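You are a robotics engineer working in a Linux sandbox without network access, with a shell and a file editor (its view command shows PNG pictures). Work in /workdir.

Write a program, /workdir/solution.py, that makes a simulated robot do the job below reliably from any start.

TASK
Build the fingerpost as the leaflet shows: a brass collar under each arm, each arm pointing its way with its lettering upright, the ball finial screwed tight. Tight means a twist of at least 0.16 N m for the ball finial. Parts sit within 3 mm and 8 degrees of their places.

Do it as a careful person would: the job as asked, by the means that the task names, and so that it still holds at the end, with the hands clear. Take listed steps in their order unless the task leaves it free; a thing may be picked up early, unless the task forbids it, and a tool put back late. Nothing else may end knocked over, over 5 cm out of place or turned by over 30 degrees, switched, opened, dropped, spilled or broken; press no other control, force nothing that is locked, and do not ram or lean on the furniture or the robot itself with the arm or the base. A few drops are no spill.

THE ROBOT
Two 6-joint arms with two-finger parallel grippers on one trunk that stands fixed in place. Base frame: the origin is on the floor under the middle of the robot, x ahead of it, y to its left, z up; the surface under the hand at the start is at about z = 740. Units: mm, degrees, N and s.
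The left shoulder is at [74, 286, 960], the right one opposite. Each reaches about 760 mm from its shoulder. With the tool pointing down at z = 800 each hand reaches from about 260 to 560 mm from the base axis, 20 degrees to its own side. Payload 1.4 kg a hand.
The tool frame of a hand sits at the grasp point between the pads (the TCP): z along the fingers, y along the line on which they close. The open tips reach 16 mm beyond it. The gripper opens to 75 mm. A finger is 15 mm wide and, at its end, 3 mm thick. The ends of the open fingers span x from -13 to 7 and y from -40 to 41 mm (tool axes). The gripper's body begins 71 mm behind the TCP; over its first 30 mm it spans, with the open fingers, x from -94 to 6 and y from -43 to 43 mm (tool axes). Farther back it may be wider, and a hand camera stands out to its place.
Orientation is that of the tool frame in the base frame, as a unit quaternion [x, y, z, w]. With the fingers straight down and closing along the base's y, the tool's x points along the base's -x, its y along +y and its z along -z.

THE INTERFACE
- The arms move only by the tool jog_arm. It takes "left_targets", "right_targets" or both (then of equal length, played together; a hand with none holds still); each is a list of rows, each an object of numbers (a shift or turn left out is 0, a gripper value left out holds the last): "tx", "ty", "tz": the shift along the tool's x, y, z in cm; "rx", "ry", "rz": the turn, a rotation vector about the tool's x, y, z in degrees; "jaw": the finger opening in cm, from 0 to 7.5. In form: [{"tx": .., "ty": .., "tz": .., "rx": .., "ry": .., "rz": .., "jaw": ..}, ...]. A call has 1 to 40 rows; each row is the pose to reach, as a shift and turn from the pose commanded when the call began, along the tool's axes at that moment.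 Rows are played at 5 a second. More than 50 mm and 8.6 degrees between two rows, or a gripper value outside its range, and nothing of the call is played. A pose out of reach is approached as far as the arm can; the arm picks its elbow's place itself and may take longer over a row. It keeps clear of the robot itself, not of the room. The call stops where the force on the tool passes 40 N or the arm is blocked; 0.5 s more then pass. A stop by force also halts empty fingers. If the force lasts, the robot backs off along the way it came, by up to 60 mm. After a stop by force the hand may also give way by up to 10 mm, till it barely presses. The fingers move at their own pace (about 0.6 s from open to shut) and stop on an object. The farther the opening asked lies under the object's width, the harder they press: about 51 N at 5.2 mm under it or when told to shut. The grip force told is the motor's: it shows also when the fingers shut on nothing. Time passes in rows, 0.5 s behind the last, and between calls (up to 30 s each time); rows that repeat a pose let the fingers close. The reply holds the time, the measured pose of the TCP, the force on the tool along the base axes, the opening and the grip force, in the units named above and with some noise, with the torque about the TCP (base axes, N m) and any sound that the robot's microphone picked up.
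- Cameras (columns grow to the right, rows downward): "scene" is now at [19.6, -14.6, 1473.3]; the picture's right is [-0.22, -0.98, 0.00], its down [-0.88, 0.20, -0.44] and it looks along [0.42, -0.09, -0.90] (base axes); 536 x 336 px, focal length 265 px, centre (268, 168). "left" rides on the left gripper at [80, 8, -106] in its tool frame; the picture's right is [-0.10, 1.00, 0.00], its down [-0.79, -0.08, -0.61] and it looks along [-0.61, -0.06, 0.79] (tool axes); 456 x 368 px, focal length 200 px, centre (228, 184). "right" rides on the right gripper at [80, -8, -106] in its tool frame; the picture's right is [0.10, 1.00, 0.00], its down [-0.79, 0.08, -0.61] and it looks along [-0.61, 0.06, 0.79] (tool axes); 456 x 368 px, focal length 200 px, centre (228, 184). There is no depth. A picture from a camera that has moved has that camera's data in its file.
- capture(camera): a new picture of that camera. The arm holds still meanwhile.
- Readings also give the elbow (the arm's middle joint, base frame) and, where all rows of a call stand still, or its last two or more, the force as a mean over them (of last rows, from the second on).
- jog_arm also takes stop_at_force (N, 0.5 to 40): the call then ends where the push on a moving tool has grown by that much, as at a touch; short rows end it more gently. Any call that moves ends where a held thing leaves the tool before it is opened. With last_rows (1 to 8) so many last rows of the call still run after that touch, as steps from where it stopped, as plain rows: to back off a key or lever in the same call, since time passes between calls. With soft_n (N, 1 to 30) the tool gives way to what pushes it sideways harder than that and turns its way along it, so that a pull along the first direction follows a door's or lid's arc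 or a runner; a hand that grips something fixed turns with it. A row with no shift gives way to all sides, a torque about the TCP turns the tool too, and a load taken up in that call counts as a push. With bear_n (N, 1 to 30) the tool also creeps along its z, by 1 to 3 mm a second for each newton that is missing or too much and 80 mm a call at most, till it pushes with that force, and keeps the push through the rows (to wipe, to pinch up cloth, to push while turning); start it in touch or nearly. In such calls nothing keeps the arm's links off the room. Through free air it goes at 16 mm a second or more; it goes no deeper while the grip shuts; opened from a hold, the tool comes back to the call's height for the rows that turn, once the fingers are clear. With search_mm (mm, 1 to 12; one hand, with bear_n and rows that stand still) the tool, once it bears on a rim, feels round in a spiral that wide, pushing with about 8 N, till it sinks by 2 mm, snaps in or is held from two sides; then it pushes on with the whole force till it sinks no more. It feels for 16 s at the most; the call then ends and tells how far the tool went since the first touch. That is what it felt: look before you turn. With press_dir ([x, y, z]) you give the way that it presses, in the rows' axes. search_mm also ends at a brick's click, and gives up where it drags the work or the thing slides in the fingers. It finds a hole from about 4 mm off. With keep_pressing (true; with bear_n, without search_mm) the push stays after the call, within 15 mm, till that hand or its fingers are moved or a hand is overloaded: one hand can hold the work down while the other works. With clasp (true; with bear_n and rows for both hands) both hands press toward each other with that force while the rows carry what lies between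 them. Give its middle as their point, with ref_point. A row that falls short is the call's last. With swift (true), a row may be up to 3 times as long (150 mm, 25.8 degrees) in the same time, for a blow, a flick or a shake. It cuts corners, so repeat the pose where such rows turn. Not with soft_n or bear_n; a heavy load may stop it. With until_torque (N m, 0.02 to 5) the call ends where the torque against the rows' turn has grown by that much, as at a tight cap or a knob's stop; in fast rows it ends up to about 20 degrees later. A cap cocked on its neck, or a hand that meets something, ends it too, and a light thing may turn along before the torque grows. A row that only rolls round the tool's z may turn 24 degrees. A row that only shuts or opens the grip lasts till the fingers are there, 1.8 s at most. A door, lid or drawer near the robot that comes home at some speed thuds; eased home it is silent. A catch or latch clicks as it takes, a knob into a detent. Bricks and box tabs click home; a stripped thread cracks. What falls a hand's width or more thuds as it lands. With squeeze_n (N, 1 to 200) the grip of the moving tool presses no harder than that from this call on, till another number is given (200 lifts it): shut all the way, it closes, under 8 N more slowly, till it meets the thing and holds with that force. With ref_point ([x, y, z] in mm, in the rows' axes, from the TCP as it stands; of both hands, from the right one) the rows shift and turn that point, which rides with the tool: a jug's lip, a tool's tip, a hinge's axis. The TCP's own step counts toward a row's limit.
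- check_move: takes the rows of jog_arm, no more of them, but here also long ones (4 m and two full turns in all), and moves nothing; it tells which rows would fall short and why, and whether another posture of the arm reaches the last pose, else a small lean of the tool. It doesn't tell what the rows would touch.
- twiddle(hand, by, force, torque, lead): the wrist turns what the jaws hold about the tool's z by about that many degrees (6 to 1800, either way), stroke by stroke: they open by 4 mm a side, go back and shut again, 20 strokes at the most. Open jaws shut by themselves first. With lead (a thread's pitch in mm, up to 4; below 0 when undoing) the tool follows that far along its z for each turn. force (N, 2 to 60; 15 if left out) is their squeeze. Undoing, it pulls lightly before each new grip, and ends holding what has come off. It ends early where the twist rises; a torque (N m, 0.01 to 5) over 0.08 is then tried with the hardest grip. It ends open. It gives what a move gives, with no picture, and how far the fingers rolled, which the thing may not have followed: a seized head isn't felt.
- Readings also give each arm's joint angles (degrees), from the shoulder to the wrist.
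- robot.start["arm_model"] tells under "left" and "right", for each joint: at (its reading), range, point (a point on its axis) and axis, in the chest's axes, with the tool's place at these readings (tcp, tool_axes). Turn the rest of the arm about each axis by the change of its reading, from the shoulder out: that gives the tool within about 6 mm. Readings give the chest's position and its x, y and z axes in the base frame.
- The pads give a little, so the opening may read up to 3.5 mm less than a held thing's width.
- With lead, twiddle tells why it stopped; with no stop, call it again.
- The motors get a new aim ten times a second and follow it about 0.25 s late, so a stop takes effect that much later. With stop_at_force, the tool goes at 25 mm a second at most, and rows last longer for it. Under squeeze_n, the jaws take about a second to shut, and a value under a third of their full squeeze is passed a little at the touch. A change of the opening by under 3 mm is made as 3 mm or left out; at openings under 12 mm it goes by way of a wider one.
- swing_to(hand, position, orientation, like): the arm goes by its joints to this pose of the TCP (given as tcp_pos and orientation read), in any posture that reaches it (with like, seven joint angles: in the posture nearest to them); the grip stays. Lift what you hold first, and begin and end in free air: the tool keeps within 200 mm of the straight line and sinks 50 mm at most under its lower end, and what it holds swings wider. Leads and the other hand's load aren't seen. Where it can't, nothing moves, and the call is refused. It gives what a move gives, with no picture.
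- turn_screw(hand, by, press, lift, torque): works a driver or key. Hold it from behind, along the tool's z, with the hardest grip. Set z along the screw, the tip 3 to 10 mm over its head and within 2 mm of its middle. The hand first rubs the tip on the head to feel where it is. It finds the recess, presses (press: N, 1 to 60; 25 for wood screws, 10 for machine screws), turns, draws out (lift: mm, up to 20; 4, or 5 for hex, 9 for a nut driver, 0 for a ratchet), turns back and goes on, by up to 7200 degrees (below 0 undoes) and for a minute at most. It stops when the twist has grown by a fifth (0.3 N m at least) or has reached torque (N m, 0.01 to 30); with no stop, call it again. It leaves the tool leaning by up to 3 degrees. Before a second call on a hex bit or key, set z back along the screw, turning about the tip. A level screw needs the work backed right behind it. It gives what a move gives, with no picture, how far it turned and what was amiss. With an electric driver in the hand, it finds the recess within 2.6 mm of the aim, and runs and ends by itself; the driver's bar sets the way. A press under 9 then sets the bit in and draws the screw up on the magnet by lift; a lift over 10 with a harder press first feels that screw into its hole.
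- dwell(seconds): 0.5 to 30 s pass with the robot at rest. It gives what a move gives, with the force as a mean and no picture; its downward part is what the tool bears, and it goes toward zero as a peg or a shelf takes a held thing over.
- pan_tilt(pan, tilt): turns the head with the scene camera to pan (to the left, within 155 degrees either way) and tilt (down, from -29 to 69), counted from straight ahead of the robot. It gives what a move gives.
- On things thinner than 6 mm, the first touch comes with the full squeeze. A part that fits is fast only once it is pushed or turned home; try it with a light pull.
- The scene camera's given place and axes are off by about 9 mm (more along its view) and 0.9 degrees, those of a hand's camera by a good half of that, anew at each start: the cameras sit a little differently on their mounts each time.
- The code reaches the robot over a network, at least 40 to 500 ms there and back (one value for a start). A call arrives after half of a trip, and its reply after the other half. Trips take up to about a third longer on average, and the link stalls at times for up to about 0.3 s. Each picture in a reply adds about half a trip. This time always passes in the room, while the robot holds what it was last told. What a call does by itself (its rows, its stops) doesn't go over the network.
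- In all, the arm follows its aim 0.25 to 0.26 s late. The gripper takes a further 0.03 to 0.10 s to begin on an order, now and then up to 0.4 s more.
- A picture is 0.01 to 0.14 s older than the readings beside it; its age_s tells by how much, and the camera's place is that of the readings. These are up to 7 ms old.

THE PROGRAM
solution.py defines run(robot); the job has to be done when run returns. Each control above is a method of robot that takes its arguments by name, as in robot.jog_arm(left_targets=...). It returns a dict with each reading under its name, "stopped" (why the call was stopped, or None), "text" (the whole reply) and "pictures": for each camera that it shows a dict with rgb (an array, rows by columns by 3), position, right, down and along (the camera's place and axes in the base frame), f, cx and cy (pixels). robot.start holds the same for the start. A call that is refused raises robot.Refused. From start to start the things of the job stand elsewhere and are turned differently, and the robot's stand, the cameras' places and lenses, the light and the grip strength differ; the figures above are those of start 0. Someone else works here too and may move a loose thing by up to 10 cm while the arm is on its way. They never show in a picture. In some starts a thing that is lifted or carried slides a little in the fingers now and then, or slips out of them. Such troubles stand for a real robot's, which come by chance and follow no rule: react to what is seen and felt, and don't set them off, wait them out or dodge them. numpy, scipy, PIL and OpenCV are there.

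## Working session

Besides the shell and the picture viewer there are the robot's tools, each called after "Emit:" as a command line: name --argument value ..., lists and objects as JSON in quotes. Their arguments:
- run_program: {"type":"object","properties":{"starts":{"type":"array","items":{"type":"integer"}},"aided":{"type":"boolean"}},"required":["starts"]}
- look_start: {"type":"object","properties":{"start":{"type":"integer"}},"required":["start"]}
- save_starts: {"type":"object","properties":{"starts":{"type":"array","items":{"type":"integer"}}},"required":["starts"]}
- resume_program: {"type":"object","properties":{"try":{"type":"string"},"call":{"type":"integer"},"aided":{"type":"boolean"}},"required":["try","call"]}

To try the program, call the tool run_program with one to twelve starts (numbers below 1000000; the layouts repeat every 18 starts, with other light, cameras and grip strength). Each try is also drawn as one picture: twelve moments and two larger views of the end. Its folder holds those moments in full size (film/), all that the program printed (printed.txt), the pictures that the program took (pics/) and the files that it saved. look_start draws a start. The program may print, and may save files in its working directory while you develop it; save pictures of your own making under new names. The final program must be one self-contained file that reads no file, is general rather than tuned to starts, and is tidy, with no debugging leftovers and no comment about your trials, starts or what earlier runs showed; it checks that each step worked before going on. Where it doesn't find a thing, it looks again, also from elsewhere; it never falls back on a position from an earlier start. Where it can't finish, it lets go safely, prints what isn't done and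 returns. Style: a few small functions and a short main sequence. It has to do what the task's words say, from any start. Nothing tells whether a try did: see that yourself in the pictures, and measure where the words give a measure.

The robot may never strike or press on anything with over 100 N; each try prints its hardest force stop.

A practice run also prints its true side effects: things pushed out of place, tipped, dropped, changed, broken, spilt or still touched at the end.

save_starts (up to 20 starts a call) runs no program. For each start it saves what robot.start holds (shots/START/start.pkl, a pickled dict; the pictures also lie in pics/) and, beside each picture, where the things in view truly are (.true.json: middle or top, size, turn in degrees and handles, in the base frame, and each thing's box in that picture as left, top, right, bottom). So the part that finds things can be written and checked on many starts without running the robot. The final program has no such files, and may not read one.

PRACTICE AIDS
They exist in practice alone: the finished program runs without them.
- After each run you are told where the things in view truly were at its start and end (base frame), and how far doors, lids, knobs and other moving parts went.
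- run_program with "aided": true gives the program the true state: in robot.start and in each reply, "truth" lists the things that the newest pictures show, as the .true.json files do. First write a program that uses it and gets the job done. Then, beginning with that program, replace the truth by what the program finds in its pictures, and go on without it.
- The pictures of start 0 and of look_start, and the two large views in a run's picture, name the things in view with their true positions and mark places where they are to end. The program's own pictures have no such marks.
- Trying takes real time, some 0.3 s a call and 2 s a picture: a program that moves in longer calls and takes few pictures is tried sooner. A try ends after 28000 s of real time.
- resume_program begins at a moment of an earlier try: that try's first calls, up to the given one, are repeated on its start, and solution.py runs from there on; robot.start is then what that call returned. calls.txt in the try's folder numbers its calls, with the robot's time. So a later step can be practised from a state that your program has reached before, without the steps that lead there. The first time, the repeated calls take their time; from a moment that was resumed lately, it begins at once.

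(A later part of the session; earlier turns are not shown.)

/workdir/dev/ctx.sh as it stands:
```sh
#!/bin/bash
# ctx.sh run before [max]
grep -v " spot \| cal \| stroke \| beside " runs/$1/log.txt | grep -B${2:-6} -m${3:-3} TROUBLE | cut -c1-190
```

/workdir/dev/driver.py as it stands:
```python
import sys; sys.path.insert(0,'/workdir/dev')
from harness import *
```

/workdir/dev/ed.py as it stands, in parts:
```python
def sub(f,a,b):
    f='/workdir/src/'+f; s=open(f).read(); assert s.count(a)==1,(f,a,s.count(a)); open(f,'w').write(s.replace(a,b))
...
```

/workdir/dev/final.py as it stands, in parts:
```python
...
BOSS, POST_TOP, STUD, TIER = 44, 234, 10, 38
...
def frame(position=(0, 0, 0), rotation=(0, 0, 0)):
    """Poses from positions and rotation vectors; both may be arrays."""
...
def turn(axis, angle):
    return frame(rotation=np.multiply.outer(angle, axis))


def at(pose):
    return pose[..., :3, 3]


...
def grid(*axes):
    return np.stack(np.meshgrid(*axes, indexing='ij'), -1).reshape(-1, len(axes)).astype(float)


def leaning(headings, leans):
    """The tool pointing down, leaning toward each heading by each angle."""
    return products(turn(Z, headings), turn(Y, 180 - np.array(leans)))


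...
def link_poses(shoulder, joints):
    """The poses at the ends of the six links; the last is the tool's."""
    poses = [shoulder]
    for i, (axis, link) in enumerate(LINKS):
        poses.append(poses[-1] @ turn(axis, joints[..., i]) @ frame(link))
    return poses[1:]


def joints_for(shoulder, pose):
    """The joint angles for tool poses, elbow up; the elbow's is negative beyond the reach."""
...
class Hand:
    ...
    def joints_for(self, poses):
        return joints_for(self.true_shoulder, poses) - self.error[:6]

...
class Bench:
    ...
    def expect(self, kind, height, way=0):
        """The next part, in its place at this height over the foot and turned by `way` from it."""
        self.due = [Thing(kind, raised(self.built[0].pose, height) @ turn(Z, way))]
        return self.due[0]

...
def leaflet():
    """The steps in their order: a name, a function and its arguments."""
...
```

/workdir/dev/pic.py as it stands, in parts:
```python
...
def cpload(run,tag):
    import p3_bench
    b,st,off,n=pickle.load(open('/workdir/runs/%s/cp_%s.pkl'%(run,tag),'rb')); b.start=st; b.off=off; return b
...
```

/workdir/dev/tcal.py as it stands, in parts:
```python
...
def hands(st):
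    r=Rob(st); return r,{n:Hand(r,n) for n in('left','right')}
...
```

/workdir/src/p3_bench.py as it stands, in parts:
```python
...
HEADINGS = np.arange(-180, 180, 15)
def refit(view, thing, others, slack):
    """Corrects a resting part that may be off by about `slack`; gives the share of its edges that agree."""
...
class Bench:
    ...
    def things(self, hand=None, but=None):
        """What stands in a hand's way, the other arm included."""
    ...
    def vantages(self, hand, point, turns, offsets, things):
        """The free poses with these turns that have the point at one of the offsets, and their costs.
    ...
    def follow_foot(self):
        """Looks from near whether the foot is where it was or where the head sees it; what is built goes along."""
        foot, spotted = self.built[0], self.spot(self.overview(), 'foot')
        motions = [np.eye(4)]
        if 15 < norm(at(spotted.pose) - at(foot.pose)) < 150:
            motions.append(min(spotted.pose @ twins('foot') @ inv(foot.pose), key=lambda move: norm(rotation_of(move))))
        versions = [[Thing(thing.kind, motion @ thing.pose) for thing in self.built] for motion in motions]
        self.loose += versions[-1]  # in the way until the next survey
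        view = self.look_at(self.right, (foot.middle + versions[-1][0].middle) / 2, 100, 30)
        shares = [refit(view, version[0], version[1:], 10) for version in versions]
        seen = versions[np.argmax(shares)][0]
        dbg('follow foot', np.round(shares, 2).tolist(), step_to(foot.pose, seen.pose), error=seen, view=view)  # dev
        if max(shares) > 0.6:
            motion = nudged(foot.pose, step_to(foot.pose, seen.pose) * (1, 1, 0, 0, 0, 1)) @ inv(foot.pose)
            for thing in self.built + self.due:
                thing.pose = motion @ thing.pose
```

```bash
cd /workdir/dev; python - <<'E'
from ed import *
sub('p3_bench.py',"refit(view, version[0], version[1:], 10)","refit(view, version[0], version[1:] + self.due, 10)")
E
grep -h TROUBLE ../runs/03[5-9]*/log.txt ../runs/04*/log.txt | sed 's/.*TROUBLE [a-z ]* \([A-Z]\)/\1/; s/row [0-9]*//; s/\(blue\|yellow\|green\|red\|white\)/ARM/g' | cut -c1-90 | sort | uniq -c | sort -rn
cat > t38.py <<'E'
from pic import *
import builtins; builtins.dbg=lambda *a,**k:0
from p7_main import *
b=cpload('041_start113',3)
for x in range(900,250,-80):
    row=''
    for y in range(620,-621,-62):
        h=b.hands[int(y>0)]
        try: b.vantages(h,np.array([x,y,750.]),leaning(HEADINGS, range(-10, 66, 5)),grid((30, 60, 90), [0], 100 + np.array([0, 50, 110, 180])),b.things(h)); row+='.'
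        except Trouble: row+='X'
    print(x,row)
E
python t38.py
```

```text
     21 Trouble('no collar part in sight') 
      9 Trouble('no ARM part in sight') 
      6 Trouble('the fingers do not get round the collar part') 
      6 Trouble('stopped in  (right hand): the held thing left the tool; the commanded pose is now
      2 Trouble('the finial does not get tight') 
      2 Trouble('the fingers missed the collar part') 
      2 Trouble('the collar part is not where it was') 
      2 Trouble('stopped in  (left hand): the held thing left the tool; the commanded pose is now 
      1 Trouble('the stud of the post is not seen') 
      1 Trouble('the right arm falls short') 
      1 Trouble('the foot part is not where it was') 
      1 Trouble('the fingers do not get round the finial part') 
      1 Trouble('the collar part is not seen in the fingers') 
      1 Trouble('the collar part is not in its place') 
      1  996 1842s TROUBLE screw the finial tight no place to look from 
      1  994 1840s TROUBLE screw the finial tight no place to look from 
      1  992 1837s TROUBLE screw the finial tight no place to look from 
      1  990 1835s TROUBLE screw the finial tight no place to look from 
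      1  988 1833s TROUBLE screw the finial tight no place to look from 
      1  982 1822s TROUBLE screw the finial tight stopped in  (right hand): the held thing left th
      1  826 1568s TROUBLE screw the finial tight the right arm falls short 
      1  824 1564s TROUBLE screw the finial tight the finial part is not where it was 
      1  812 1353s TROUBLE screw the finial tight no place to look from 
      1  810 1351s TROUBLE screw the finial tight no place to look from 
      1  808 1348s TROUBLE screw the finial tight no place to look from 
      1  806 1346s TROUBLE screw the finial tight no place to look from 
      1  804 1344s TROUBLE screw the finial tight no place to look from 
      1  802 1520s TROUBLE screw the finial tight stopped in  (right hand): the held thing left th
      1  797 1332s TROUBLE screw the finial tight the fingers do not get round the finial part 
      1  746 1044s TROUBLE screw the finial tight no free way for the left arm 
      1  743 1580s TROUBLE screw the finial tight stopped in  (right hand): the held thing left th
      1  743 1044s TROUBLE screw the finial tight no free way for the left arm 
      1  740 1044s TROUBLE screw the finial tight no free way for the left arm 
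      1  737 1044s TROUBLE screw the finial tight no free way for the left arm 
      1  734 1044s TROUBLE screw the finial tight no free way for the left arm 
      1  731 1044s TROUBLE screw the finial tight no free way for the left arm 
      1  683 1142s TROUBLE fit the ARM arm no free way for the left arm 
      1  667 1585s TROUBLE fit the ARM arm the lettering of the ARM arm cannot be read 
      1  644 1512s TROUBLE fit the ARM arm the lettering of the ARM arm cannot be read 
      1  630 1052s TROUBLE fit the ARM arm no free way for the left arm 
      1  621 1444s TROUBLE fit the ARM arm the lettering of the ARM arm cannot be read 
      1  612  860s TROUBLE screw the finial tight no place to look from 
      1  610  858s TROUBLE screw the finial tight no place to look from 
      1  608  856s TROUBLE screw the finial tight no place to look from 
      1  606  854s TROUBLE screw the finial tight no place to look from 
      1  604  852s TROUBLE screw the finial tight no place to look from 
      1  600  839s TROUBLE screw the finial tight no way to take the finial part 
      1  598 1370s TROUBLE fit the ARM arm the lettering of the ARM arm cannot be read 
      1  577  955s TROUBLE fit the ARM arm no free way for the left arm 
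      1  575 1303s TROUBLE fit the ARM arm the lettering of the ARM arm cannot be read 
      1  558 1044s TROUBLE screw the finial tight no way to take the finial part 
      1  553 1237s TROUBLE fit the ARM arm the lettering of the ARM arm cannot be read 
      1  537 1008s TROUBLE fit the ARM arm stopped in  (left hand): the held thing left the tool; 
      1  533 1038s TROUBLE fit the ARM arm no free way for the right arm 
      1  521  875s TROUBLE fit the ARM arm no ARM part in sight 
      1  521  862s TROUBLE fit the ARM arm no free way for the left arm 
      1  489  932s TROUBLE fit the ARM arm no ARM part in sight 
      1  464  757s TROUBLE fit the ARM arm no free way for the left arm 
      1  455  709s TROUBLE fit the ARM arm no free way for the right arm 
      1  445  697s TROUBLE fit the ARM arm the ARM part is not where it was 
      1  427  768s TROUBLE fit the ARM arm no ARM part in sight 
      1  407  651s TROUBLE fit the ARM arm no free way for the left arm 
      1  399  595s TROUBLE fit the ARM arm the ARM part is not where it was 
      1  366  840s TROUBLE fit the ARM arm the lettering of the ARM arm cannot be read 
      1  366  608s TROUBLE fit the ARM arm no free way for the left arm 
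      1  339  760s TROUBLE fit the ARM arm the lettering of the ARM arm cannot be read 
      1  332  520s TROUBLE fit the ARM arm no free way for the left arm 
      1  331  677s TROUBLE fit the post no way to take the post part 
      1  315  691s TROUBLE fit the ARM arm the lettering of the ARM arm cannot be read 
      1  310  626s TROUBLE fit the post no free way for the right arm 
      1  290  621s TROUBLE fit the ARM arm the lettering of the ARM arm cannot be read 
      1  286  569s TROUBLE fit the post no post part in sight 
      1  282  379s TROUBLE fit the ARM arm the ARM part is not in its place 
      1  270  485s TROUBLE fit the ARM arm the right arm falls short 
      1  262  533s TROUBLE fit the ARM arm the lettering of the ARM arm cannot be read 
      1  253  375s TROUBLE fit the post the post part does not go on 
      1  236  453s TROUBLE fit the ARM arm the lettering of the ARM arm cannot be read 
      1  224  435s TROUBLE fit the collar under the ARM arm the collar part is not where it was 
      1  216  391s TROUBLE fit the post no way to take the post part 
      1  183  316s TROUBLE fit the post no post part in sight 
      1  163  314s TROUBLE fit the ARM arm the ARM part is not where it was 
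      1  145  183s TROUBLE fit the collar under the ARM arm the collar part is not where it was 
      1  140  240s TROUBLE fit the post no free way for the right arm 
      1  113  208s TROUBLE fit the collar under the ARM arm the collar part is not where it was 
      1  111  229s TROUBLE fit the collar under the ARM arm the collar part is not where it was 
      1  111  149s TROUBLE fit the post stopped in  (right hand): the held thing left the tool; th
      1  103  156s TROUBLE fit the post no way to take the post part 
      1   76  136s TROUBLE fit the post the stud of the post is not seen 
      1   50  110s TROUBLE fit the post the foot part is not where it was 
      1   44  116s TROUBLE find the parts no free way for the right arm 
      1   37   96s TROUBLE find the parts no free way for the right arm 
      1   30   75s TROUBLE find the parts no free way for the right arm 
      1   24  140s TROUBLE find the parts no places to look at the foot from 
      1   24  130s TROUBLE find the parts no places to look at the foot from 
      1   23   53s TROUBLE find the parts no free way for the right arm 
      1   20  113s TROUBLE find the parts no places to look at the foot from 
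      1   20  108s TROUBLE find the parts no places to look at the foot from 
      1   20   41s TROUBLE find the parts the pictures of the foot do not agree 
      1   16   86s TROUBLE find the parts no places to look at the foot from 
      1   16   83s TROUBLE find the parts no places to look at the foot from 
      1   16   31s TROUBLE find the parts no free way for the right arm 
      1   12   61s TROUBLE find the parts no places to look at the foot from 
      1   12   58s TROUBLE find the parts no places to look at the foot from 
      1    9    9s TROUBLE find the parts no free way for the right arm 
      1    8   34s TROUBLE find the parts no places to look at the foot from 
      1    8   32s TROUBLE find the parts no places to look at the foot from 
      1    4    7s TROUBLE find the parts no places to look at the foot from 
      1    4    6s TROUBLE find the parts no places to look at the foot from 
900 .....................
820 .....................
740 .....................
660 .....................
580 .....................
500 .....................
420 .....................
340 .....................
260 .....................
```

```bash
cd /workdir/dev; cat > t39.py <<'E'
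from pic import *
import builtins; builtins.dbg=lambda *a,**k:0
from p7_main import *
steps=leaflet()
for s in (113,114,115,116,117,119,121,123):
  o=[]
  for left in range(12,1,-1):
    b=cpload('041_start%d'%s,left); st=steps[len(steps)-left]
    part=b.expect('finial',POST_TOP+26.5) if left==2 else b.expect(*st[2:])
    for h in b.hands:
        home=h.shoulder @ turn(Z, 45 * h.side) @ frame((310, 0, 25)) @ leaning(0, 12)[0]; h.read_pose=link_poses(h.shoulder,h.joints_for(home))[-1]
    n=[]
    for h,p,d in ((b.left,at(part.pose),70),(b.right,at(part.pose),70),(b.right,b.built[0].middle,100)):
        try: n.append(len(b.vantages(h,p,leaning(HEADINGS, range(-10, 66, 5)),grid((30, 60, 90), [0], d + np.array([0, 50, 110, 180])),b.things(h))[0]))
        except Trouble: n.append(0)
    o.append(min(n))
  print(s,o)
E
python t39.py; python build.py; awk 'length>120' final.py; cp driver.py ../solution.py
```

```text
113 [492, 547, 547, 539, 538, 369, 366, 360, 360, 254, 250]
114 [511, 573, 512, 570, 569, 399, 398, 387, 387, 266, 261]
115 [482, 541, 509, 528, 527, 362, 361, 357, 357, 252, 248]
116 [485, 544, 549, 546, 542, 374, 373, 368, 368, 254, 249]
117 [517, 581, 513, 570, 569, 398, 397, 388, 388, 269, 265]
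119 [487, 543, 530, 551, 547, 523, 517, 426, 426, 390, 337]
121 [416, 469, 471, 482, 478, 462, 456, 384, 384, 361, 307]
123 [441, 449, 470, 508, 502, 485, 478, 410, 410, 381, 318]
```

Emit:
run_program --starts '[118,120,122,124,125,126,127,128,129,130,136,138]' --aided true

```text
start 118: the program ran to its end; ended at 2023 s after 822 calls; force stops 0; side effects: none; picture: runs/043_start118/film.png
truly, at the start (base frame, mm): iron signpost foot middle [374.0, 92.0, 762.0], turned -58.0 degrees; square post middle [438.0, -290.0, 758.0], turned 90.0 degrees; brass collar middle [334.0, -258.0, 750.0], turned -92.0 degrees; blue sign arm middle [496.0, 316.0, 757.0], turned -90.0 degrees; brass collar middle [348.0, -420.0, 750.0], turned 90.0 degrees; yellow sign arm middle [322.0, 316.0, 757.0], turned -90.0 degrees; brass collar middle [438.0, -360.0, 750.0], turned 90.0 degrees; green sign arm middle [744.0, 393.0, 753.0], turned 9.0 degrees; brass collar middle [438.0, -420.0, 750.0], turned 90.0 degrees; red sign arm middle [380.0, 316.0, 757.0], turned -90.0 degrees; brass collar middle [457.0, -183.0, 746.0], turned -90.0 degrees; white sign arm middle [438.0, 316.0, 757.0], turned -90.0 degrees; ball finial middle [752.0, -254.0, 755.0], turned 130.0 degrees; collar tray middle [438.0, -355.0, 746.0], turned -90.0 degrees; sign arm tray middle [438.0, 315.0, 746.0], turned -90.0 degrees; orange t-shirt middle [597.0, -640.0, 775.0], its own corners (two of the hem, then the upper outer ends) [[516.0, -635.0, 742.0], [592.0, -617.0, 741.0], [613.0, -738.0, 741.0], [536.0, -567.0, 743.0]], the middle of its top edge [689.0, -693.0, 742.0], 17% lying open
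truly, at the end (base frame, mm): iron signpost foot middle [382.0, -1.0, 762.0], turned 0.0 degrees; square post middle [382.0, 0.0, 869.0], turned -179.0 degrees; brass collar middle [382.0, -1.0, 828.0], turned 166.0 degrees; blue sign arm middle [441.0, 0.0, 809.0], turned 0.0 degrees; brass collar middle [382.0, -1.0, 942.0], turned -177.0 degrees; yellow sign arm middle [323.0, -1.0, 847.0], turned -180.0 degrees; brass collar middle [382.0, -1.0, 866.0], turned -117.0 degrees; green sign arm middle [382.0, -60.0, 885.0], turned -90.0 degrees; brass collar middle [382.0, -1.0, 904.0], turned -165.0 degrees; red sign arm middle [441.0, 0.0, 923.0], turned 0.0 degrees; brass collar middle [382.0, -1.0, 790.0], turned 29.0 degrees; white sign arm middle [323.0, -2.0, 960.0], turned -179.0 degrees; ball finial middle [382.0, 0.0, 996.0], turned -82.0 degrees; collar tray middle [438.0, -355.0, 746.0], turned -90.0 degrees; sign arm tray middle [441.0, 316.0, 746.0], turned -90.0 degrees; orange t-shirt middle [597.0, -640.0, 775.0], its own corners (two of the hem, then the upper outer ends) [[516.0, -635.0, 742.0], [592.0, -617.0, 741.0], [613.0, -738.0, 741.0], [536.0, -567.0, 743.0]], the middle of its top edge [689.0, -693.0, 742.0], 17% lying open
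fit the collar under the red arm: the collar part is not where it was
The fingerpost is built.

start 120: the program ran to its end; ended at 1778 s after 809 calls; force stops 0; side effects: none; picture: runs/043_start120/film.png
truly, at the start (base frame, mm): iron signpost foot middle [586.0, 40.0, 762.0], turned 62.0 degrees; square post middle [488.0, -190.0, 758.0], turned 90.0 degrees; brass collar middle [402.0, -52.0, 746.0], turned 146.0 degrees; blue sign arm middle [550.0, 430.0, 757.0], turned -85.0 degrees; brass collar middle [398.0, -320.0, 750.0], turned 90.0 degrees; yellow sign arm middle [377.0, 414.0, 757.0], turned -85.0 degrees; brass collar middle [488.0, -260.0, 750.0], turned 90.0 degrees; green sign arm middle [608.0, 436.0, 757.0], turned -85.0 degrees; brass collar middle [488.0, -320.0, 750.0], turned 90.0 degrees; red sign arm middle [435.0, 419.0, 757.0], turned -85.0 degrees; brass collar middle [485.0, -95.0, 746.0], turned -48.0 degrees; white sign arm middle [492.0, 425.0, 757.0], turned -85.0 degrees; ball finial middle [690.0, -183.0, 755.0], turned 97.0 degrees; collar tray middle [488.0, -255.0, 746.0], turned -90.0 degrees; orange t-shirt middle [647.0, -540.0, 775.0], its own corners (two of the hem, then the upper outer ends) [[567.0, -535.0, 742.0], [642.0, -517.0, 741.0], [664.0, -638.0, 741.0], [586.0, -467.0, 743.0]], the middle of its top edge [739.0, -592.0, 742.0], 17% lying open; sign arm tray middle [492.0, 424.0, 746.0], turned -85.0 degrees
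truly, at the end (base frame, mm): iron signpost foot middle [389.0, 58.0, 762.0], turned 0.0 degrees; square post middle [389.0, 58.0, 869.0], turned -180.0 degrees; brass collar middle [390.0, 58.0, 790.0], turned 130.0 degrees; blue sign arm middle [448.0, 57.0, 809.0], turned -1.0 degrees; brass collar middle [389.0, 57.0, 904.0], turned -123.0 degrees; yellow sign arm middle [330.0, 58.0, 847.0], turned 180.0 degrees; brass collar middle [389.0, 57.0, 866.0], turned -135.0 degrees; green sign arm middle [389.0, -1.0, 885.0], turned -90.0 degrees; brass collar middle [389.0, 57.0, 942.0], turned 168.0 degrees; red sign arm middle [448.0, 57.0, 923.0], turned 0.0 degrees; brass collar middle [389.0, 57.0, 828.0], turned -16.0 degrees; white sign arm middle [330.0, 57.0, 960.0], turned -180.0 degrees; ball finial middle [389.0, 58.0, 996.0], turned 118.0 degrees; sign arm tray middle [493.0, 424.0, 746.0], turned -85.0 degrees; collar tray middle [491.0, -253.0, 746.0], turned -90.0 degrees; orange t-shirt middle [647.0, -540.0, 775.0], its own corners (two of the hem, then the upper outer ends) [[567.0, -535.0, 742.0], [642.0, -517.0, 741.0], [664.0, -638.0, 741.0], [586.0, -467.0, 743.0]], the middle of its top edge [739.0, -592.0, 742.0], 17% lying open
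The fingerpost is built.

start 122: the program ran to its end; ended at 1955 s after 819 calls; force stops 0; side effects: none; picture: runs/043_start122/film.png
truly, at the start (base frame, mm): iron signpost foot middle [527.0, 150.0, 762.0], turned -87.0 degrees; square post middle [501.0, -181.0, 758.0], turned 94.0 degrees; brass collar middle [643.0, -163.0, 750.0], turned 171.0 degrees; blue sign arm middle [537.0, 436.0, 757.0], turned -90.0 degrees; brass collar middle [420.0, -317.0, 750.0], turned 94.0 degrees; yellow sign arm middle [363.0, 436.0, 757.0], turned -90.0 degrees; brass collar middle [506.0, -251.0, 750.0], turned 94.0 degrees; green sign arm middle [738.0, 338.0, 753.0], turned -107.0 degrees; brass collar middle [510.0, -311.0, 750.0], turned 94.0 degrees; red sign arm middle [421.0, 436.0, 757.0], turned -90.0 degrees; brass collar middle [513.0, -57.0, 746.0], turned -13.0 degrees; white sign arm middle [479.0, 436.0, 757.0], turned -90.0 degrees; ball finial middle [642.0, -279.0, 759.0], turned -87.0 degrees; collar tray middle [505.0, -246.0, 746.0], turned -86.0 degrees; sign arm tray middle [479.0, 435.0, 746.0], turned -90.0 degrees; orange t-shirt middle [647.0, -540.0, 775.0], its own corners (two of the hem, then the upper outer ends) [[567.0, -535.0, 742.0], [642.0, -517.0, 741.0], [664.0, -638.0, 741.0], [586.0, -467.0, 743.0]], the middle of its top edge [739.0, -592.0, 742.0], 17% lying open
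truly, at the end (base frame, mm): iron signpost foot middle [391.0, -2.0, 762.0], turned -90.0 degrees; square post middle [391.0, -2.0, 869.0], turned -180.0 degrees; brass collar middle [391.0, -2.0, 866.0], turned 171.0 degrees; blue sign arm middle [390.0, -61.0, 809.0], turned -90.0 degrees; brass collar middle [391.0, -2.0, 904.0], turned 149.0 degrees; yellow sign arm middle [391.0, 57.0, 847.0], turned 90.0 degrees; brass collar middle [391.0, -2.0, 828.0], turned 167.0 degrees; green sign arm middle [332.0, -4.0, 885.0], turned -178.0 degrees; brass collar middle [391.0, -2.0, 942.0], turned -143.0 degrees; red sign arm middle [390.0, -61.0, 923.0], turned -90.0 degrees; brass collar middle [391.0, -3.0, 790.0], turned -17.0 degrees; white sign arm middle [390.0, 57.0, 960.0], turned 91.0 degrees; ball finial middle [391.0, -2.0, 996.0], turned -162.0 degrees; sign arm tray middle [482.0, 435.0, 746.0], turned -90.0 degrees; orange t-shirt middle [647.0, -540.0, 775.0], its own corners (two of the hem, then the upper outer ends) [[567.0, -535.0, 742.0], [642.0, -517.0, 741.0], [664.0, -638.0, 741.0], [586.0, -467.0, 743.0]], the middle of its top edge [739.0, -592.0, 742.0], 17% lying open; collar tray middle [514.0, -243.0, 746.0], turned -86.0 degrees
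fit the post: the stud of the post is not seen
The fingerpost is built.

start 124: the program ran to its end; ended at 1709 s after 800 calls; force stops 0; side effects: none; picture: runs/043_start124/film.png
truly, at the start (base frame, mm): iron signpost foot middle [462.0, -4.0, 762.0], turned -12.0 degrees; square post middle [452.0, -193.0, 758.0], turned 93.0 degrees; brass collar middle [334.0, -37.0, 746.0], turned 78.0 degrees; blue sign arm middle [490.0, 409.0, 757.0], turned -101.0 degrees; brass collar middle [369.0, -328.0, 750.0], turned 93.0 degrees; yellow sign arm middle [319.0, 443.0, 757.0], turned -101.0 degrees; brass collar middle [456.0, -263.0, 750.0], turned 93.0 degrees; green sign arm middle [562.0, 380.0, 757.0], turned 75.0 degrees; brass collar middle [459.0, -323.0, 750.0], turned 93.0 degrees; red sign arm middle [376.0, 432.0, 757.0], turned -101.0 degrees; brass collar middle [537.0, -105.0, 746.0], turned 95.0 degrees; white sign arm middle [433.0, 420.0, 757.0], turned -101.0 degrees; ball finial middle [594.0, -341.0, 759.0], turned 44.0 degrees; collar tray middle [456.0, -258.0, 746.0], turned -87.0 degrees; sign arm tray middle [433.0, 419.0, 746.0], turned -101.0 degrees
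truly, at the end (base frame, mm): iron signpost foot middle [378.0, 67.0, 762.0], turned 0.0 degrees; square post middle [378.0, 66.0, 869.0], turned -180.0 degrees; brass collar middle [379.0, 66.0, 790.0], turned 162.0 degrees; blue sign arm middle [437.0, 67.0, 809.0], turned 0.0 degrees; brass collar middle [378.0, 66.0, 904.0], turned -109.0 degrees; yellow sign arm middle [319.0, 66.0, 847.0], turned -180.0 degrees; brass collar middle [378.0, 66.0, 866.0], turned -148.0 degrees; green sign arm middle [379.0, 7.0, 885.0], turned -89.0 degrees; brass collar middle [378.0, 66.0, 942.0], turned 156.0 degrees; red sign arm middle [437.0, 67.0, 923.0], turned 1.0 degrees; brass collar middle [378.0, 66.0, 828.0], turned -131.0 degrees; white sign arm middle [319.0, 65.0, 960.0], turned -179.0 degrees; ball finial middle [378.0, 66.0, 996.0], turned 60.0 degrees; sign arm tray middle [434.0, 419.0, 746.0], turned -101.0 degrees; orange t-shirt middle [597.0, -540.0, 775.0], its own corners (two of the hem, then the upper outer ends) [[516.0, -535.0, 742.0], [592.0, -517.0, 741.0], [613.0, -638.0, 741.0], [536.0, -467.0, 743.0]], the middle of its top edge [689.0, -593.0, 742.0], 17% lying open; collar tray middle [458.0, -259.0, 746.0], turned -86.0 degrees
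The fingerpost is built.

start 125: the program ran to its end; ended at 1768 s after 833 calls; force stops 0; side effects: none; picture: runs/043_start125/film.png
truly, at the start (base frame, mm): iron signpost foot middle [529.0, -65.0, 762.0], turned 49.0 degrees; square post middle [438.0, -340.0, 758.0], turned 90.0 degrees; brass collar middle [510.0, -184.0, 746.0], turned -153.0 degrees; blue sign arm middle [494.0, 268.0, 757.0], turned -89.0 degrees; brass collar middle [348.0, -470.0, 750.0], turned 90.0 degrees; yellow sign arm middle [320.0, 265.0, 757.0], turned -89.0 degrees; brass collar middle [438.0, -410.0, 750.0], turned 90.0 degrees; green sign arm middle [632.0, 131.0, 753.0], turned -95.0 degrees; brass collar middle [438.0, -470.0, 750.0], turned 90.0 degrees; red sign arm middle [378.0, 266.0, 757.0], turned -89.0 degrees; brass collar middle [430.0, -193.0, 746.0], turned 77.0 degrees; white sign arm middle [436.0, 267.0, 757.0], turned -89.0 degrees; ball finial middle [635.0, -312.0, 755.0], turned -45.0 degrees; sign arm tray middle [436.0, 266.0, 746.0], turned -89.0 degrees; collar tray middle [438.0, -405.0, 746.0], turned -90.0 degrees
truly, at the end (base frame, mm): iron signpost foot middle [387.0, 1.0, 762.0], turned 1.0 degrees; yellow sign arm middle [328.0, 0.0, 847.0], turned -179.0 degrees; green sign arm middle [388.0, -58.0, 885.0], turned -89.0 degrees; brass collar middle [387.0, 1.0, 942.0], turned 147.0 degrees; red sign arm middle [447.0, 2.0, 923.0], turned 1.0 degrees; white sign arm middle [328.0, 0.0, 960.0], turned -179.0 degrees; ball finial middle [387.0, 1.0, 996.0], turned -22.0 degrees; collar tray middle [438.0, -405.0, 746.0], turned -90.0 degrees; sign arm tray middle [436.0, 266.0, 746.0], turned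 -89.0 degrees; orange t-shirt middle [597.0, -690.0, 775.0], its own corners (two of the hem, then the upper outer ends) [[516.0, -685.0, 742.0], [592.0, -667.0, 741.0], [613.0, -788.0, 741.0], [536.0, -617.0, 743.0]], the middle of its top edge [689.0, -743.0, 742.0], 17% lying open
fit the green arm: stopped in row 4 (left hand): the arm was blocked; the commanded pose is now the measured one
screw the finial tight: stopped in row 23 (right hand): the held thing left the tool; the commanded pose is now the measured one
The fingerpost is built.

start 126: the program ran to its end; ended at 1749 s after 707 calls; force stops 0; side effects: none; picture: runs/043_start126/film.png
truly, at the start (base frame, mm): iron signpost foot middle [417.0, -120.0, 762.0], turned 105.0 degrees; square post middle [388.0, -340.0, 758.0], turned 90.0 degrees; brass collar middle [491.0, -276.0, 746.0], turned 131.0 degrees; blue sign arm middle [436.0, 268.0, 757.0], turned -94.0 degrees; brass collar middle [298.0, -470.0, 750.0], turned 90.0 degrees; yellow sign arm middle [263.0, 279.0, 757.0], turned -94.0 degrees; brass collar middle [388.0, -410.0, 750.0], turned 90.0 degrees; green sign arm middle [646.0, 355.0, 753.0], turned 60.0 degrees; brass collar middle [388.0, -470.0, 750.0], turned 90.0 degrees; red sign arm middle [321.0, 275.0, 757.0], turned -94.0 degrees; brass collar middle [495.0, -374.0, 750.0], turned -175.0 degrees; white sign arm middle [378.0, 272.0, 757.0], turned -94.0 degrees; ball finial middle [514.0, -483.0, 759.0], turned 48.0 degrees; collar tray middle [388.0, -405.0, 746.0], turned -90.0 degrees; sign arm tray middle [378.0, 271.0, 746.0], turned -94.0 degrees; fingerpost leaflet middle [701.0, -101.0, 873.0], turned -98.0 degrees
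truly, at the end (base frame, mm): iron signpost foot middle [384.0, 1.0, 762.0], turned 90.0 degrees; square post middle [384.0, 1.0, 869.0], turned -179.0 degrees; brass collar middle [384.0, 1.0, 790.0], turned -136.0 degrees; blue sign arm middle [384.0, 60.0, 809.0], turned 90.0 degrees; brass collar middle [384.0, 1.0, 942.0], turned -78.0 degrees; yellow sign arm middle [385.0, -58.0, 847.0], turned -89.0 degrees; brass collar middle [384.0, 1.0, 866.0], turned 166.0 degrees; green sign arm middle [443.0, 1.0, 885.0], turned 1.0 degrees; brass collar middle [384.0, 1.0, 904.0], turned 175.0 degrees; red sign arm middle [383.0, 60.0, 923.0], turned 91.0 degrees; brass collar middle [384.0, 1.0, 828.0], turned -145.0 degrees; white sign arm middle [386.0, -59.0, 959.0], turned -88.0 degrees; ball finial middle [384.0, 0.0, 996.0], turned 162.0 degrees; collar tray middle [391.0, -405.0, 746.0], turned -90.0 degrees; sign arm tray middle [379.0, 271.0, 746.0], turned -94.0 degrees; orange t-shirt middle [547.0, -690.0, 775.0], its own corners (two of the hem, then the upper outer ends) [[467.0, -685.0, 742.0], [542.0, -667.0, 741.0], [564.0, -788.0, 741.0], [487.0, -617.0, 743.0]], the middle of its top edge [639.0, -742.0, 742.0], 17% lying open
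find the parts: the pictures of the foot do not agree
The fingerpost is built.

start 127: the program ran to its end; ended at 1735 s after 765 calls; force stops 0; side effects: none; picture: runs/043_start127/film.png
truly, at the start (base frame, mm): iron signpost foot middle [416.0, 42.0, 762.0], turned -14.0 degrees; square post middle [388.0, -240.0, 758.0], turned 90.0 degrees; brass collar middle [286.0, -299.0, 750.0], turned 2.0 degrees; blue sign arm middle [440.0, 374.0, 757.0], turned -94.0 degrees; brass collar middle [298.0, -370.0, 750.0], turned 90.0 degrees; yellow sign arm middle [267.0, 386.0, 757.0], turned -94.0 degrees; brass collar middle [388.0, -310.0, 750.0], turned 90.0 degrees; green sign arm middle [503.0, 343.0, 757.0], turned 95.0 degrees; brass collar middle [388.0, -370.0, 750.0], turned 90.0 degrees; red sign arm middle [325.0, 382.0, 757.0], turned -94.0 degrees; brass collar middle [341.0, -296.0, 750.0], turned -21.0 degrees; white sign arm middle [383.0, 378.0, 757.0], turned -94.0 degrees; ball finial middle [660.0, -219.0, 755.0], turned -79.0 degrees; sign arm tray middle [382.0, 377.0, 746.0], turned -94.0 degrees; collar tray middle [388.0, -305.0, 746.0], turned -90.0 degrees; fingerpost leaflet middle [698.0, 143.0, 873.0], turned -87.0 degrees
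truly, at the end (base frame, mm): iron signpost foot middle [381.0, -1.0, 762.0], turned -1.0 degrees; square post middle [381.0, -1.0, 869.0], turned -180.0 degrees; brass collar middle [381.0, -1.0, 866.0], turned 75.0 degrees; blue sign arm middle [440.0, -2.0, 809.0], turned -1.0 degrees; brass collar middle [381.0, -1.0, 942.0], turned 174.0 degrees; yellow sign arm middle [322.0, 0.0, 847.0], turned 180.0 degrees; brass collar middle [381.0, -1.0, 828.0], turned 165.0 degrees; green sign arm middle [380.0, -60.0, 885.0], turned -90.0 degrees; brass collar middle [381.0, -1.0, 904.0], turned 161.0 degrees; red sign arm middle [440.0, -1.0, 923.0], turned 0.0 degrees; brass collar middle [381.0, -1.0, 790.0], turned 73.0 degrees; white sign arm middle [322.0, -1.0, 961.0], turned 180.0 degrees; ball finial middle [381.0, -1.0, 996.0], turned 24.0 degrees; sign arm tray middle [383.0, 377.0, 746.0], turned -94.0 degrees; orange t-shirt middle [547.0, -590.0, 775.0], its own corners (two of the hem, then the upper outer ends) [[466.0, -585.0, 742.0], [542.0, -567.0, 741.0], [563.0, -688.0, 741.0], [486.0, -517.0, 743.0]], the middle of its top edge [639.0, -643.0, 742.0], 17% lying open; collar tray middle [393.0, -305.0, 746.0], turned -90.0 degrees
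The fingerpost is built.

start 128: the program ran to its end; ended at 1539 s after 732 calls; force stops 0; side effects: none; picture: runs/043_start128/film.png
truly, at the start (base frame, mm): iron signpost foot middle [470.0, -65.0, 762.0], turned 48.0 degrees; square post middle [386.0, -338.0, 758.0], turned 90.0 degrees; brass collar middle [402.0, -232.0, 746.0], turned 48.0 degrees; blue sign arm middle [446.0, 266.0, 757.0], turned -90.0 degrees; brass collar middle [297.0, -469.0, 750.0], turned 90.0 degrees; yellow sign arm middle [272.0, 266.0, 757.0], turned -90.0 degrees; brass collar middle [386.0, -408.0, 750.0], turned 90.0 degrees; green sign arm middle [623.0, 299.0, 753.0], turned -64.0 degrees; brass collar middle [387.0, -468.0, 750.0], turned 90.0 degrees; red sign arm middle [330.0, 266.0, 757.0], turned -90.0 degrees; brass collar middle [483.0, -226.0, 746.0], turned 138.0 degrees; white sign arm middle [388.0, 266.0, 757.0], turned -90.0 degrees; ball finial middle [521.0, -472.0, 759.0], turned -109.0 degrees; collar tray middle [386.0, -403.0, 746.0], turned -90.0 degrees; sign arm tray middle [388.0, 265.0, 746.0], turned -90.0 degrees; fingerpost leaflet middle [721.0, -193.0, 873.0], turned -88.0 degrees
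truly, at the end (base frame, mm): iron signpost foot middle [383.0, 1.0, 762.0], turned 89.0 degrees; square post middle [383.0, 1.0, 869.0], turned 180.0 degrees; brass collar middle [382.0, 1.0, 790.0], turned -167.0 degrees; blue sign arm middle [383.0, 60.0, 809.0], turned 90.0 degrees; brass collar middle [383.0, 1.0, 942.0], turned -73.0 degrees; yellow sign arm middle [382.0, -58.0, 847.0], turned -90.0 degrees; brass collar middle [383.0, 1.0, 866.0], turned -96.0 degrees; green sign arm middle [441.0, 0.0, 885.0], turned -1.0 degrees; brass collar middle [382.0, 0.0, 904.0], turned -104.0 degrees; red sign arm middle [383.0, 60.0, 923.0], turned 90.0 degrees; brass collar middle [383.0, 1.0, 828.0], turned -96.0 degrees; white sign arm middle [383.0, -58.0, 961.0], turned -90.0 degrees; ball finial middle [382.0, 1.0, 996.0], turned -48.0 degrees; collar tray middle [392.0, -404.0, 746.0], turned -90.0 degrees; sign arm tray middle [388.0, 265.0, 746.0], turned -90.0 degrees; orange t-shirt middle [547.0, -690.0, 775.0], its own corners (two of the hem, then the upper outer ends) [[466.0, -685.0, 742.0], [542.0, -667.0, 741.0], [563.0, -788.0, 741.0], [486.0, -617.0, 743.0]], the middle of its top edge [639.0, -743.0, 742.0], 17% lying open
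The fingerpost is built.

start 129: the program ran to its end; ended at 1693 s after 757 calls; force stops 0; side effects: none; picture: runs/043_start129/film.png
truly, at the start (base frame, mm): iron signpost foot middle [513.0, -17.0, 762.0], turned 157.0 degrees; square post middle [488.0, -290.0, 758.0], turned 90.0 degrees; brass collar middle [631.0, -177.0, 746.0], turned 46.0 degrees; blue sign arm middle [537.0, 346.0, 757.0], turned -89.0 degrees; brass collar middle [398.0, -420.0, 750.0], turned 90.0 degrees; yellow sign arm middle [363.0, 343.0, 757.0], turned -89.0 degrees; brass collar middle [488.0, -360.0, 750.0], turned 90.0 degrees; green sign arm middle [805.0, 313.0, 753.0], turned 14.0 degrees; brass collar middle [488.0, -420.0, 750.0], turned 90.0 degrees; red sign arm middle [421.0, 344.0, 757.0], turned -89.0 degrees; brass collar middle [403.0, -134.0, 746.0], turned 63.0 degrees; white sign arm middle [479.0, 345.0, 757.0], turned -89.0 degrees; ball finial middle [627.0, -440.0, 759.0], turned 85.0 degrees; sign arm tray middle [479.0, 344.0, 746.0], turned -89.0 degrees; collar tray middle [488.0, -355.0, 746.0], turned -90.0 degrees
truly, at the end (base frame, mm): iron signpost foot middle [382.0, 0.0, 762.0], turned 179.0 degrees; square post middle [382.0, 0.0, 869.0], turned 179.0 degrees; brass collar middle [383.0, 0.0, 828.0], turned 43.0 degrees; blue sign arm middle [323.0, 2.0, 809.0], turned 178.0 degrees; brass collar middle [383.0, 0.0, 904.0], turned 164.0 degrees; yellow sign arm middle [441.0, -2.0, 847.0], turned -1.0 degrees; brass collar middle [382.0, 0.0, 866.0], turned 129.0 degrees; green sign arm middle [384.0, 59.0, 885.0], turned 89.0 degrees; brass collar middle [383.0, 0.0, 942.0], turned 135.0 degrees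; red sign arm middle [323.0, 1.0, 923.0], turned 179.0 degrees; brass collar middle [382.0, 0.0, 790.0], turned 102.0 degrees; white sign arm middle [441.0, -1.0, 960.0], turned -1.0 degrees; ball finial middle [382.0, 0.0, 996.0], turned -115.0 degrees; sign arm tray middle [479.0, 344.0, 746.0], turned -89.0 degrees; collar tray middle [489.0, -355.0, 746.0], turned -90.0 degrees; orange t-shirt middle [647.0, -640.0, 775.0], its own corners (two of the hem, then the upper outer ends) [[566.0, -635.0, 742.0], [642.0, -617.0, 741.0], [663.0, -738.0, 741.0], [586.0, -567.0, 743.0]], the middle of its top edge [739.0, -693.0, 742.0], 17% lying open
The fingerpost is built.

start 130: the program ran to its end; ended at 1706 s after 727 calls; force stops 0; side effects: none; picture: runs/043_start130/film.png
truly, at the start (base frame, mm): iron signpost foot middle [441.0, 95.0, 762.0], turned 28.0 degrees; square post middle [438.0, -290.0, 758.0], turned 90.0 degrees; brass collar middle [507.0, -142.0, 746.0], turned -21.0 degrees; blue sign arm middle [500.0, 346.0, 757.0], turned -87.0 degrees; brass collar middle [348.0, -420.0, 750.0], turned 90.0 degrees; yellow sign arm middle [326.0, 338.0, 757.0], turned -87.0 degrees; brass collar middle [438.0, -360.0, 750.0], turned 90.0 degrees; green sign arm middle [625.0, 165.0, 753.0], turned -108.0 degrees; brass collar middle [438.0, -420.0, 750.0], turned 90.0 degrees; red sign arm middle [384.0, 341.0, 757.0], turned -87.0 degrees; brass collar middle [438.0, -193.0, 746.0], turned -146.0 degrees; white sign arm middle [442.0, 343.0, 757.0], turned -87.0 degrees; ball finial middle [571.0, -445.0, 759.0], turned -1.0 degrees; collar tray middle [438.0, -355.0, 746.0], turned -90.0 degrees; sign arm tray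 middle [442.0, 342.0, 746.0], turned -87.0 degrees; orange t-shirt middle [597.0, -640.0, 775.0], its own corners (two of the hem, then the upper outer ends) [[516.0, -635.0, 742.0], [592.0, -617.0, 741.0], [613.0, -738.0, 741.0], [536.0, -567.0, 743.0]], the middle of its top edge [689.0, -693.0, 742.0], 17% lying open
truly, at the end (base frame, mm): iron signpost foot middle [385.0, 0.0, 762.0], turned -89.0 degrees; square post middle [385.0, 0.0, 869.0], turned -178.0 degrees; brass collar middle [386.0, 0.0, 790.0], turned -45.0 degrees; blue sign arm middle [386.0, -59.0, 809.0], turned -89.0 degrees; brass collar middle [385.0, 0.0, 904.0], turned 166.0 degrees; yellow sign arm middle [384.0, 59.0, 847.0], turned 91.0 degrees; brass collar middle [385.0, 0.0, 866.0], turned 147.0 degrees; green sign arm middle [326.0, -1.0, 885.0], turned -179.0 degrees; brass collar middle [385.0, 0.0, 942.0], turned -105.0 degrees; red sign arm middle [387.0, -59.0, 923.0], turned -88.0 degrees; brass collar middle [385.0, 0.0, 828.0], turned 135.0 degrees; white sign arm middle [384.0, 59.0, 960.0], turned 91.0 degrees; ball finial middle [385.0, 0.0, 996.0], turned -49.0 degrees; collar tray middle [439.0, -355.0, 746.0], turned -90.0 degrees; sign arm tray middle [442.0, 343.0, 746.0], turned -87.0 degrees; orange t-shirt middle [597.0, -640.0, 775.0], its own corners (two of the hem, then the upper outer ends) [[516.0, -635.0, 742.0], [592.0, -617.0, 741.0], [613.0, -738.0, 741.0], [536.0, -567.0, 743.0]], the middle of its top edge [689.0, -693.0, 742.0], 17% lying open
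fit the post: the foot part is not where it was
The fingerpost is built.

start 136: the program ran to its end; ended at 1483 s after 691 calls; force stops 0; side effects: none; picture: runs/043_start136/film.png
truly, at the start (base frame, mm): iron signpost foot middle [374.0, 92.0, 762.0], turned -58.0 degrees; square post middle [438.0, -290.0, 758.0], turned 90.0 degrees; brass collar middle [334.0, -258.0, 750.0], turned -92.0 degrees; blue sign arm middle [496.0, 316.0, 757.0], turned -90.0 degrees; brass collar middle [348.0, -420.0, 750.0], turned 90.0 degrees; yellow sign arm middle [322.0, 316.0, 757.0], turned -90.0 degrees; brass collar middle [438.0, -360.0, 750.0], turned 90.0 degrees; brass collar middle [438.0, -420.0, 750.0], turned 90.0 degrees; red sign arm middle [380.0, 316.0, 757.0], turned -90.0 degrees; brass collar middle [457.0, -183.0, 746.0], turned -90.0 degrees; white sign arm middle [438.0, 316.0, 757.0], turned -90.0 degrees; ball finial middle [752.0, -253.0, 755.0], turned 130.0 degrees; collar tray middle [438.0, -355.0, 746.0], turned -90.0 degrees; sign arm tray middle [438.0, 315.0, 746.0], turned -90.0 degrees; orange t-shirt middle [597.0, -640.0, 775.0], its own corners (two of the hem, then the upper outer ends) [[517.0, -635.0, 742.0], [592.0, -617.0, 741.0], [614.0, -738.0, 741.0], [537.0, -567.0, 743.0]], the middle of its top edge [689.0, -692.0, 742.0], 17% lying open
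truly, at the end (base frame, mm): iron signpost foot middle [384.0, -2.0, 762.0], turned 0.0 degrees; square post middle [384.0, -1.0, 869.0], turned -180.0 degrees; brass collar middle [384.0, -2.0, 828.0], turned 175.0 degrees; blue sign arm middle [443.0, -2.0, 809.0], turned 0.0 degrees; brass collar middle [384.0, -2.0, 904.0], turned -91.0 degrees; yellow sign arm middle [325.0, -2.0, 847.0], turned -180.0 degrees; brass collar middle [384.0, -2.0, 866.0], turned -121.0 degrees; green sign arm middle [384.0, -60.0, 885.0], turned -90.0 degrees; brass collar middle [384.0, -1.0, 942.0], turned 150.0 degrees; red sign arm middle [443.0, -2.0, 923.0], turned 0.0 degrees; brass collar middle [384.0, -1.0, 790.0], turned 14.0 degrees; white sign arm middle [325.0, -2.0, 961.0], turned -180.0 degrees; ball finial middle [384.0, -1.0, 996.0], turned -113.0 degrees; collar tray middle [441.0, -353.0, 746.0], turned -90.0 degrees; sign arm tray middle [438.0, 315.0, 746.0], turned -90.0 degrees; orange t-shirt middle [597.0, -640.0, 775.0], its own corners (two of the hem, then the upper outer ends) [[517.0, -635.0, 742.0], [592.0, -617.0, 741.0], [614.0, -738.0, 741.0], [537.0, -567.0, 743.0]], the middle of its top edge [689.0, -692.0, 742.0], 17% lying open
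The fingerpost is built.

start 138: the program ran to its end; ended at 1854 s after 801 calls; force stops 0; side effects: none; picture: runs/043_start138/film.png
truly, at the start (base frame, mm): iron signpost foot middle [586.0, 40.0, 762.0], turned 62.0 degrees; square post middle [488.0, -190.0, 758.0], turned 90.0 degrees; brass collar middle [402.0, -52.0, 746.0], turned 146.0 degrees; blue sign arm middle [550.0, 430.0, 757.0], turned -85.0 degrees; brass collar middle [398.0, -320.0, 750.0], turned 90.0 degrees; yellow sign arm middle [377.0, 414.0, 757.0], turned -85.0 degrees; brass collar middle [488.0, -260.0, 750.0], turned 90.0 degrees; green sign arm middle [608.0, 436.0, 757.0], turned -85.0 degrees; brass collar middle [488.0, -320.0, 750.0], turned 90.0 degrees; red sign arm middle [435.0, 419.0, 757.0], turned -85.0 degrees; brass collar middle [485.0, -95.0, 746.0], turned -48.0 degrees; white sign arm middle [492.0, 425.0, 757.0], turned -85.0 degrees; ball finial middle [690.0, -183.0, 755.0], turned 97.0 degrees; collar tray middle [488.0, -255.0, 746.0], turned -90.0 degrees; sign arm tray middle [492.0, 424.0, 746.0], turned -85.0 degrees; orange t-shirt middle [647.0, -540.0, 775.0], its own corners (two of the hem, then the upper outer ends) [[567.0, -535.0, 742.0], [642.0, -517.0, 741.0], [664.0, -638.0, 741.0], [586.0, -467.0, 743.0]], the middle of its top edge [739.0, -592.0, 742.0], 17% lying open
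truly, at the end (base frame, mm): iron signpost foot middle [395.0, 61.0, 762.0], turned 89.0 degrees; blue sign arm middle [397.0, 119.0, 809.0], turned 89.0 degrees; brass collar middle [395.0, 61.0, 904.0], turned -106.0 degrees; yellow sign arm middle [396.0, 2.0, 847.0], turned -90.0 degrees; green sign arm middle [455.0, 60.0, 885.0], turned -1.0 degrees; brass collar middle [396.0, 60.0, 942.0], turned -135.0 degrees; red sign arm middle [396.0, 119.0, 923.0], turned 89.0 degrees; white sign arm middle [395.0, 1.0, 960.0], turned -90.0 degrees; ball finial middle [395.0, 61.0, 996.0], turned 65.0 degrees; sign arm tray middle [494.0, 424.0, 746.0], turned -85.0 degrees; collar tray middle [489.0, -254.0, 746.0], turned -90.0 degrees; orange t-shirt middle [647.0, -540.0, 775.0], its own corners (two of the hem, then the upper outer ends) [[567.0, -535.0, 742.0], [642.0, -517.0, 741.0], [664.0, -638.0, 741.0], [586.0, -467.0, 743.0]], the middle of its top edge [739.0, -592.0, 742.0], 17% lying open
screw the finial tight: stopped in row 22 (right hand): the held thing left the tool; the commanded pose is now the measured one
The fingerpost is built.
```

```bash
cd /workdir; bash dev/ctx.sh 043_start125 12 1; echo; bash dev/ctx.sh 043_start126 12 1; echo; bash dev/ctx.sh 043_start122 5 1; python dev/stats.py 043
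```

```text
 313  552s CHECKPOINT 7 cpu 90 
 313  552s     route 25 3 2 [21.3 40. ] 
 316  563s locate green 30 1.81 [-0.  0.  1.] ERR [-0.1 -0.2 -0.5] 0.1
 316  563s locate green 30 1.55 [-0.  1.  0.] ERR [ 2.6 -0.1 -2.5] 2.4
 318  569s   confirm [0.93, 0.49] [1.1 0.5 0.1] ERR [ 0.9  0.3 -0.4] 0.1
 320  574s   read green 0.97 0.42 ERR [-1.1 -1.3 -0.3] 0.3
 320  574s plan green hand 1 cost 9.0 take 2.1/1.5 w 34 stage [498.3 114.7 753. ] q [-11.  67.  40.  49.  28.  73.] [-24.  43.  88.  22.  26.  66.] 
 324  593s pregrasp green 0.83 like 0.44 [ 1.1  0.8  0.4 -0.1  0.  -0.1] ERR [ 0.9  0.7 -0. ] 0.1
 330  599s   grip [-0.5  0.3 -0.3  0.1 -0.1 -0.2] [ 2.5 -1.7  0.2] 
 333  602s   lifted 11.2 [ 0.2  0.4 -2.3] 
 333  602s     route 25 12 5 [17.8 -4.8] 
      [336] stopped in row 4 (left hand): the arm was blocked; the commanded pose is now the measured one
 336  609s TROUBLE fit the green arm Trouble('stopped in row 4 (left hand): the arm was blocked; the commanded pose is now the measured one') 

      [10] MOVED iron signpost foot (array([ 417., -120.,  762.]), 105.0, 0) -> (array([ 482., -113.,  762.]), 105.0, 0)
  20   53s calibrated right worst 36.94 chi 6.5 [ -0.    1.4  -0.2  -0.5  -3.1  -8.3  -0.5  -0.1   0.4  -0.   -1.   -0.    2.8  10.8 -14.3   0.2   0.1  -0.2] OFF [-35.8  -5.4   0. ] ERR [0. 
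  20   53s TROUBLE find the parts Trouble('the pictures of the foot do not agree') 

  65  142s locate foot 30 1.37 [0. 0. 1.] ERR [-0.1 -1.  -0.7] 0.9
  65  142s     route 25 4 2 [-20.  40.] 
  67  146s locate post 30 1.71 [-1. -0.  0.] ERR [-7.4 -1.5 -0.4] 179.5
  69  151s   confirm [0.86] [-2.4  1.2  0.1] ERR [-9.8 -0.3 -0.3] 179.6
  73  160s   stud [np.float32(0.02646407), np.float32(0.057778914)] 
  73  160s TROUBLE fit the post Trouble('the stud of the post is not seen') 
043_start118 cal [('0.81', '2.3'), ('0.86', '3.6')] preERR n17 med 3.5 p90 4.9 max 53.8 presses 14 troubles 1 822 2022s CHECKPOINT 0 cpu 242
043_start120 cal [('0.90', '4.3'), ('0.81', '3.7')] preERR n16 med 3.8 p90 5.1 max 5.3 presses 16 troubles 0 809 1778s CHECKPOINT 0 cpu 212
043_start122 cal [('0.96', '2.6'), ('0.63', '3.8')] preERR n17 med 2.1 p90 2.8 max 6.2 presses 14 troubles 1 819 1955s CHECKPOINT 0 cpu 237
043_start124 cal [('0.89', '3.2'), ('0.91', '3.6')] preERR n17 med 5.3 p90 8.4 max 9.0 presses 12 troubles 0 800 1709s CHECKPOINT 0 cpu 248
043_start125 cal [('0.68', '3.7'), ('0.81', '2.1')] preERR n17 med 1.7 p90 4.2 max 4.5 presses 12 troubles 2 833 1768s CHECKPOINT 0 cpu 249
043_start126 cal [('36.94', '6.5'), ('0.58', '3.8'), ('1.28', '3.2')] preERR n14 med 2.4 p90 3.3 max 3.5 presses 12 troubles 1 707 1749s CHECKPOINT 0 cpu 217
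043_start127 cal [('0.87', '2.8'), ('1.23', '2.0')] preERR n17 med 5.1 p90 6.3 max 6.6 presses 12 troubles 0 765 1735s CHECKPOINT 0 cpu 218
043_start128 cal [('0.79', '2.5'), ('1.43', '4.0')] preERR n15 med 1.6 p90 4.0 max 4.2 presses 12 troubles 0 732 1539s CHECKPOINT 0 cpu 209
043_start129 cal [('0.67', '2.3'), ('1.08', '3.2')] preERR n16 med 1.8 p90 3.7 max 4.3 presses 12 troubles 0 757 1693s CHECKPOINT 0 cpu 208
043_start130 cal [('0.85', '3.8'), ('0.77', '3.1')] preERR n16 med 3.9 p90 4.9 max 87.9 presses 13 troubles 1 727 1706s CHECKPOINT 0 cpu 226
043_start136 cal [('0.76', '3.5'), ('0.96', '3.7')] preERR n14 med 2.8 p90 4.7 max 6.7 presses 12 troubles 0 691 1483s CHECKPOINT 0 cpu 180
043_start138 cal [('0.77', '2.8'), ('1.11', '3.9')] preERR n16 med 3.0 p90 5.8 max 6.5 presses 14 troubles 1 801 1854s CHECKPOINT 0 cpu 231
   preERR n192 med 3.0 p90 5.5 max 87.9
   preSTEP n192 med 1.6 p90 3.3 max 7.7
   conf n178 med 1.5 p90 2.9 max 7.8
   REL n166 med 1.2 p90 3.3 max 9.1
   partstep n166 med 3.6 p90 6.2 max 8.0
   seat n152 med 2.4 p90 4.2 max 14.5
```

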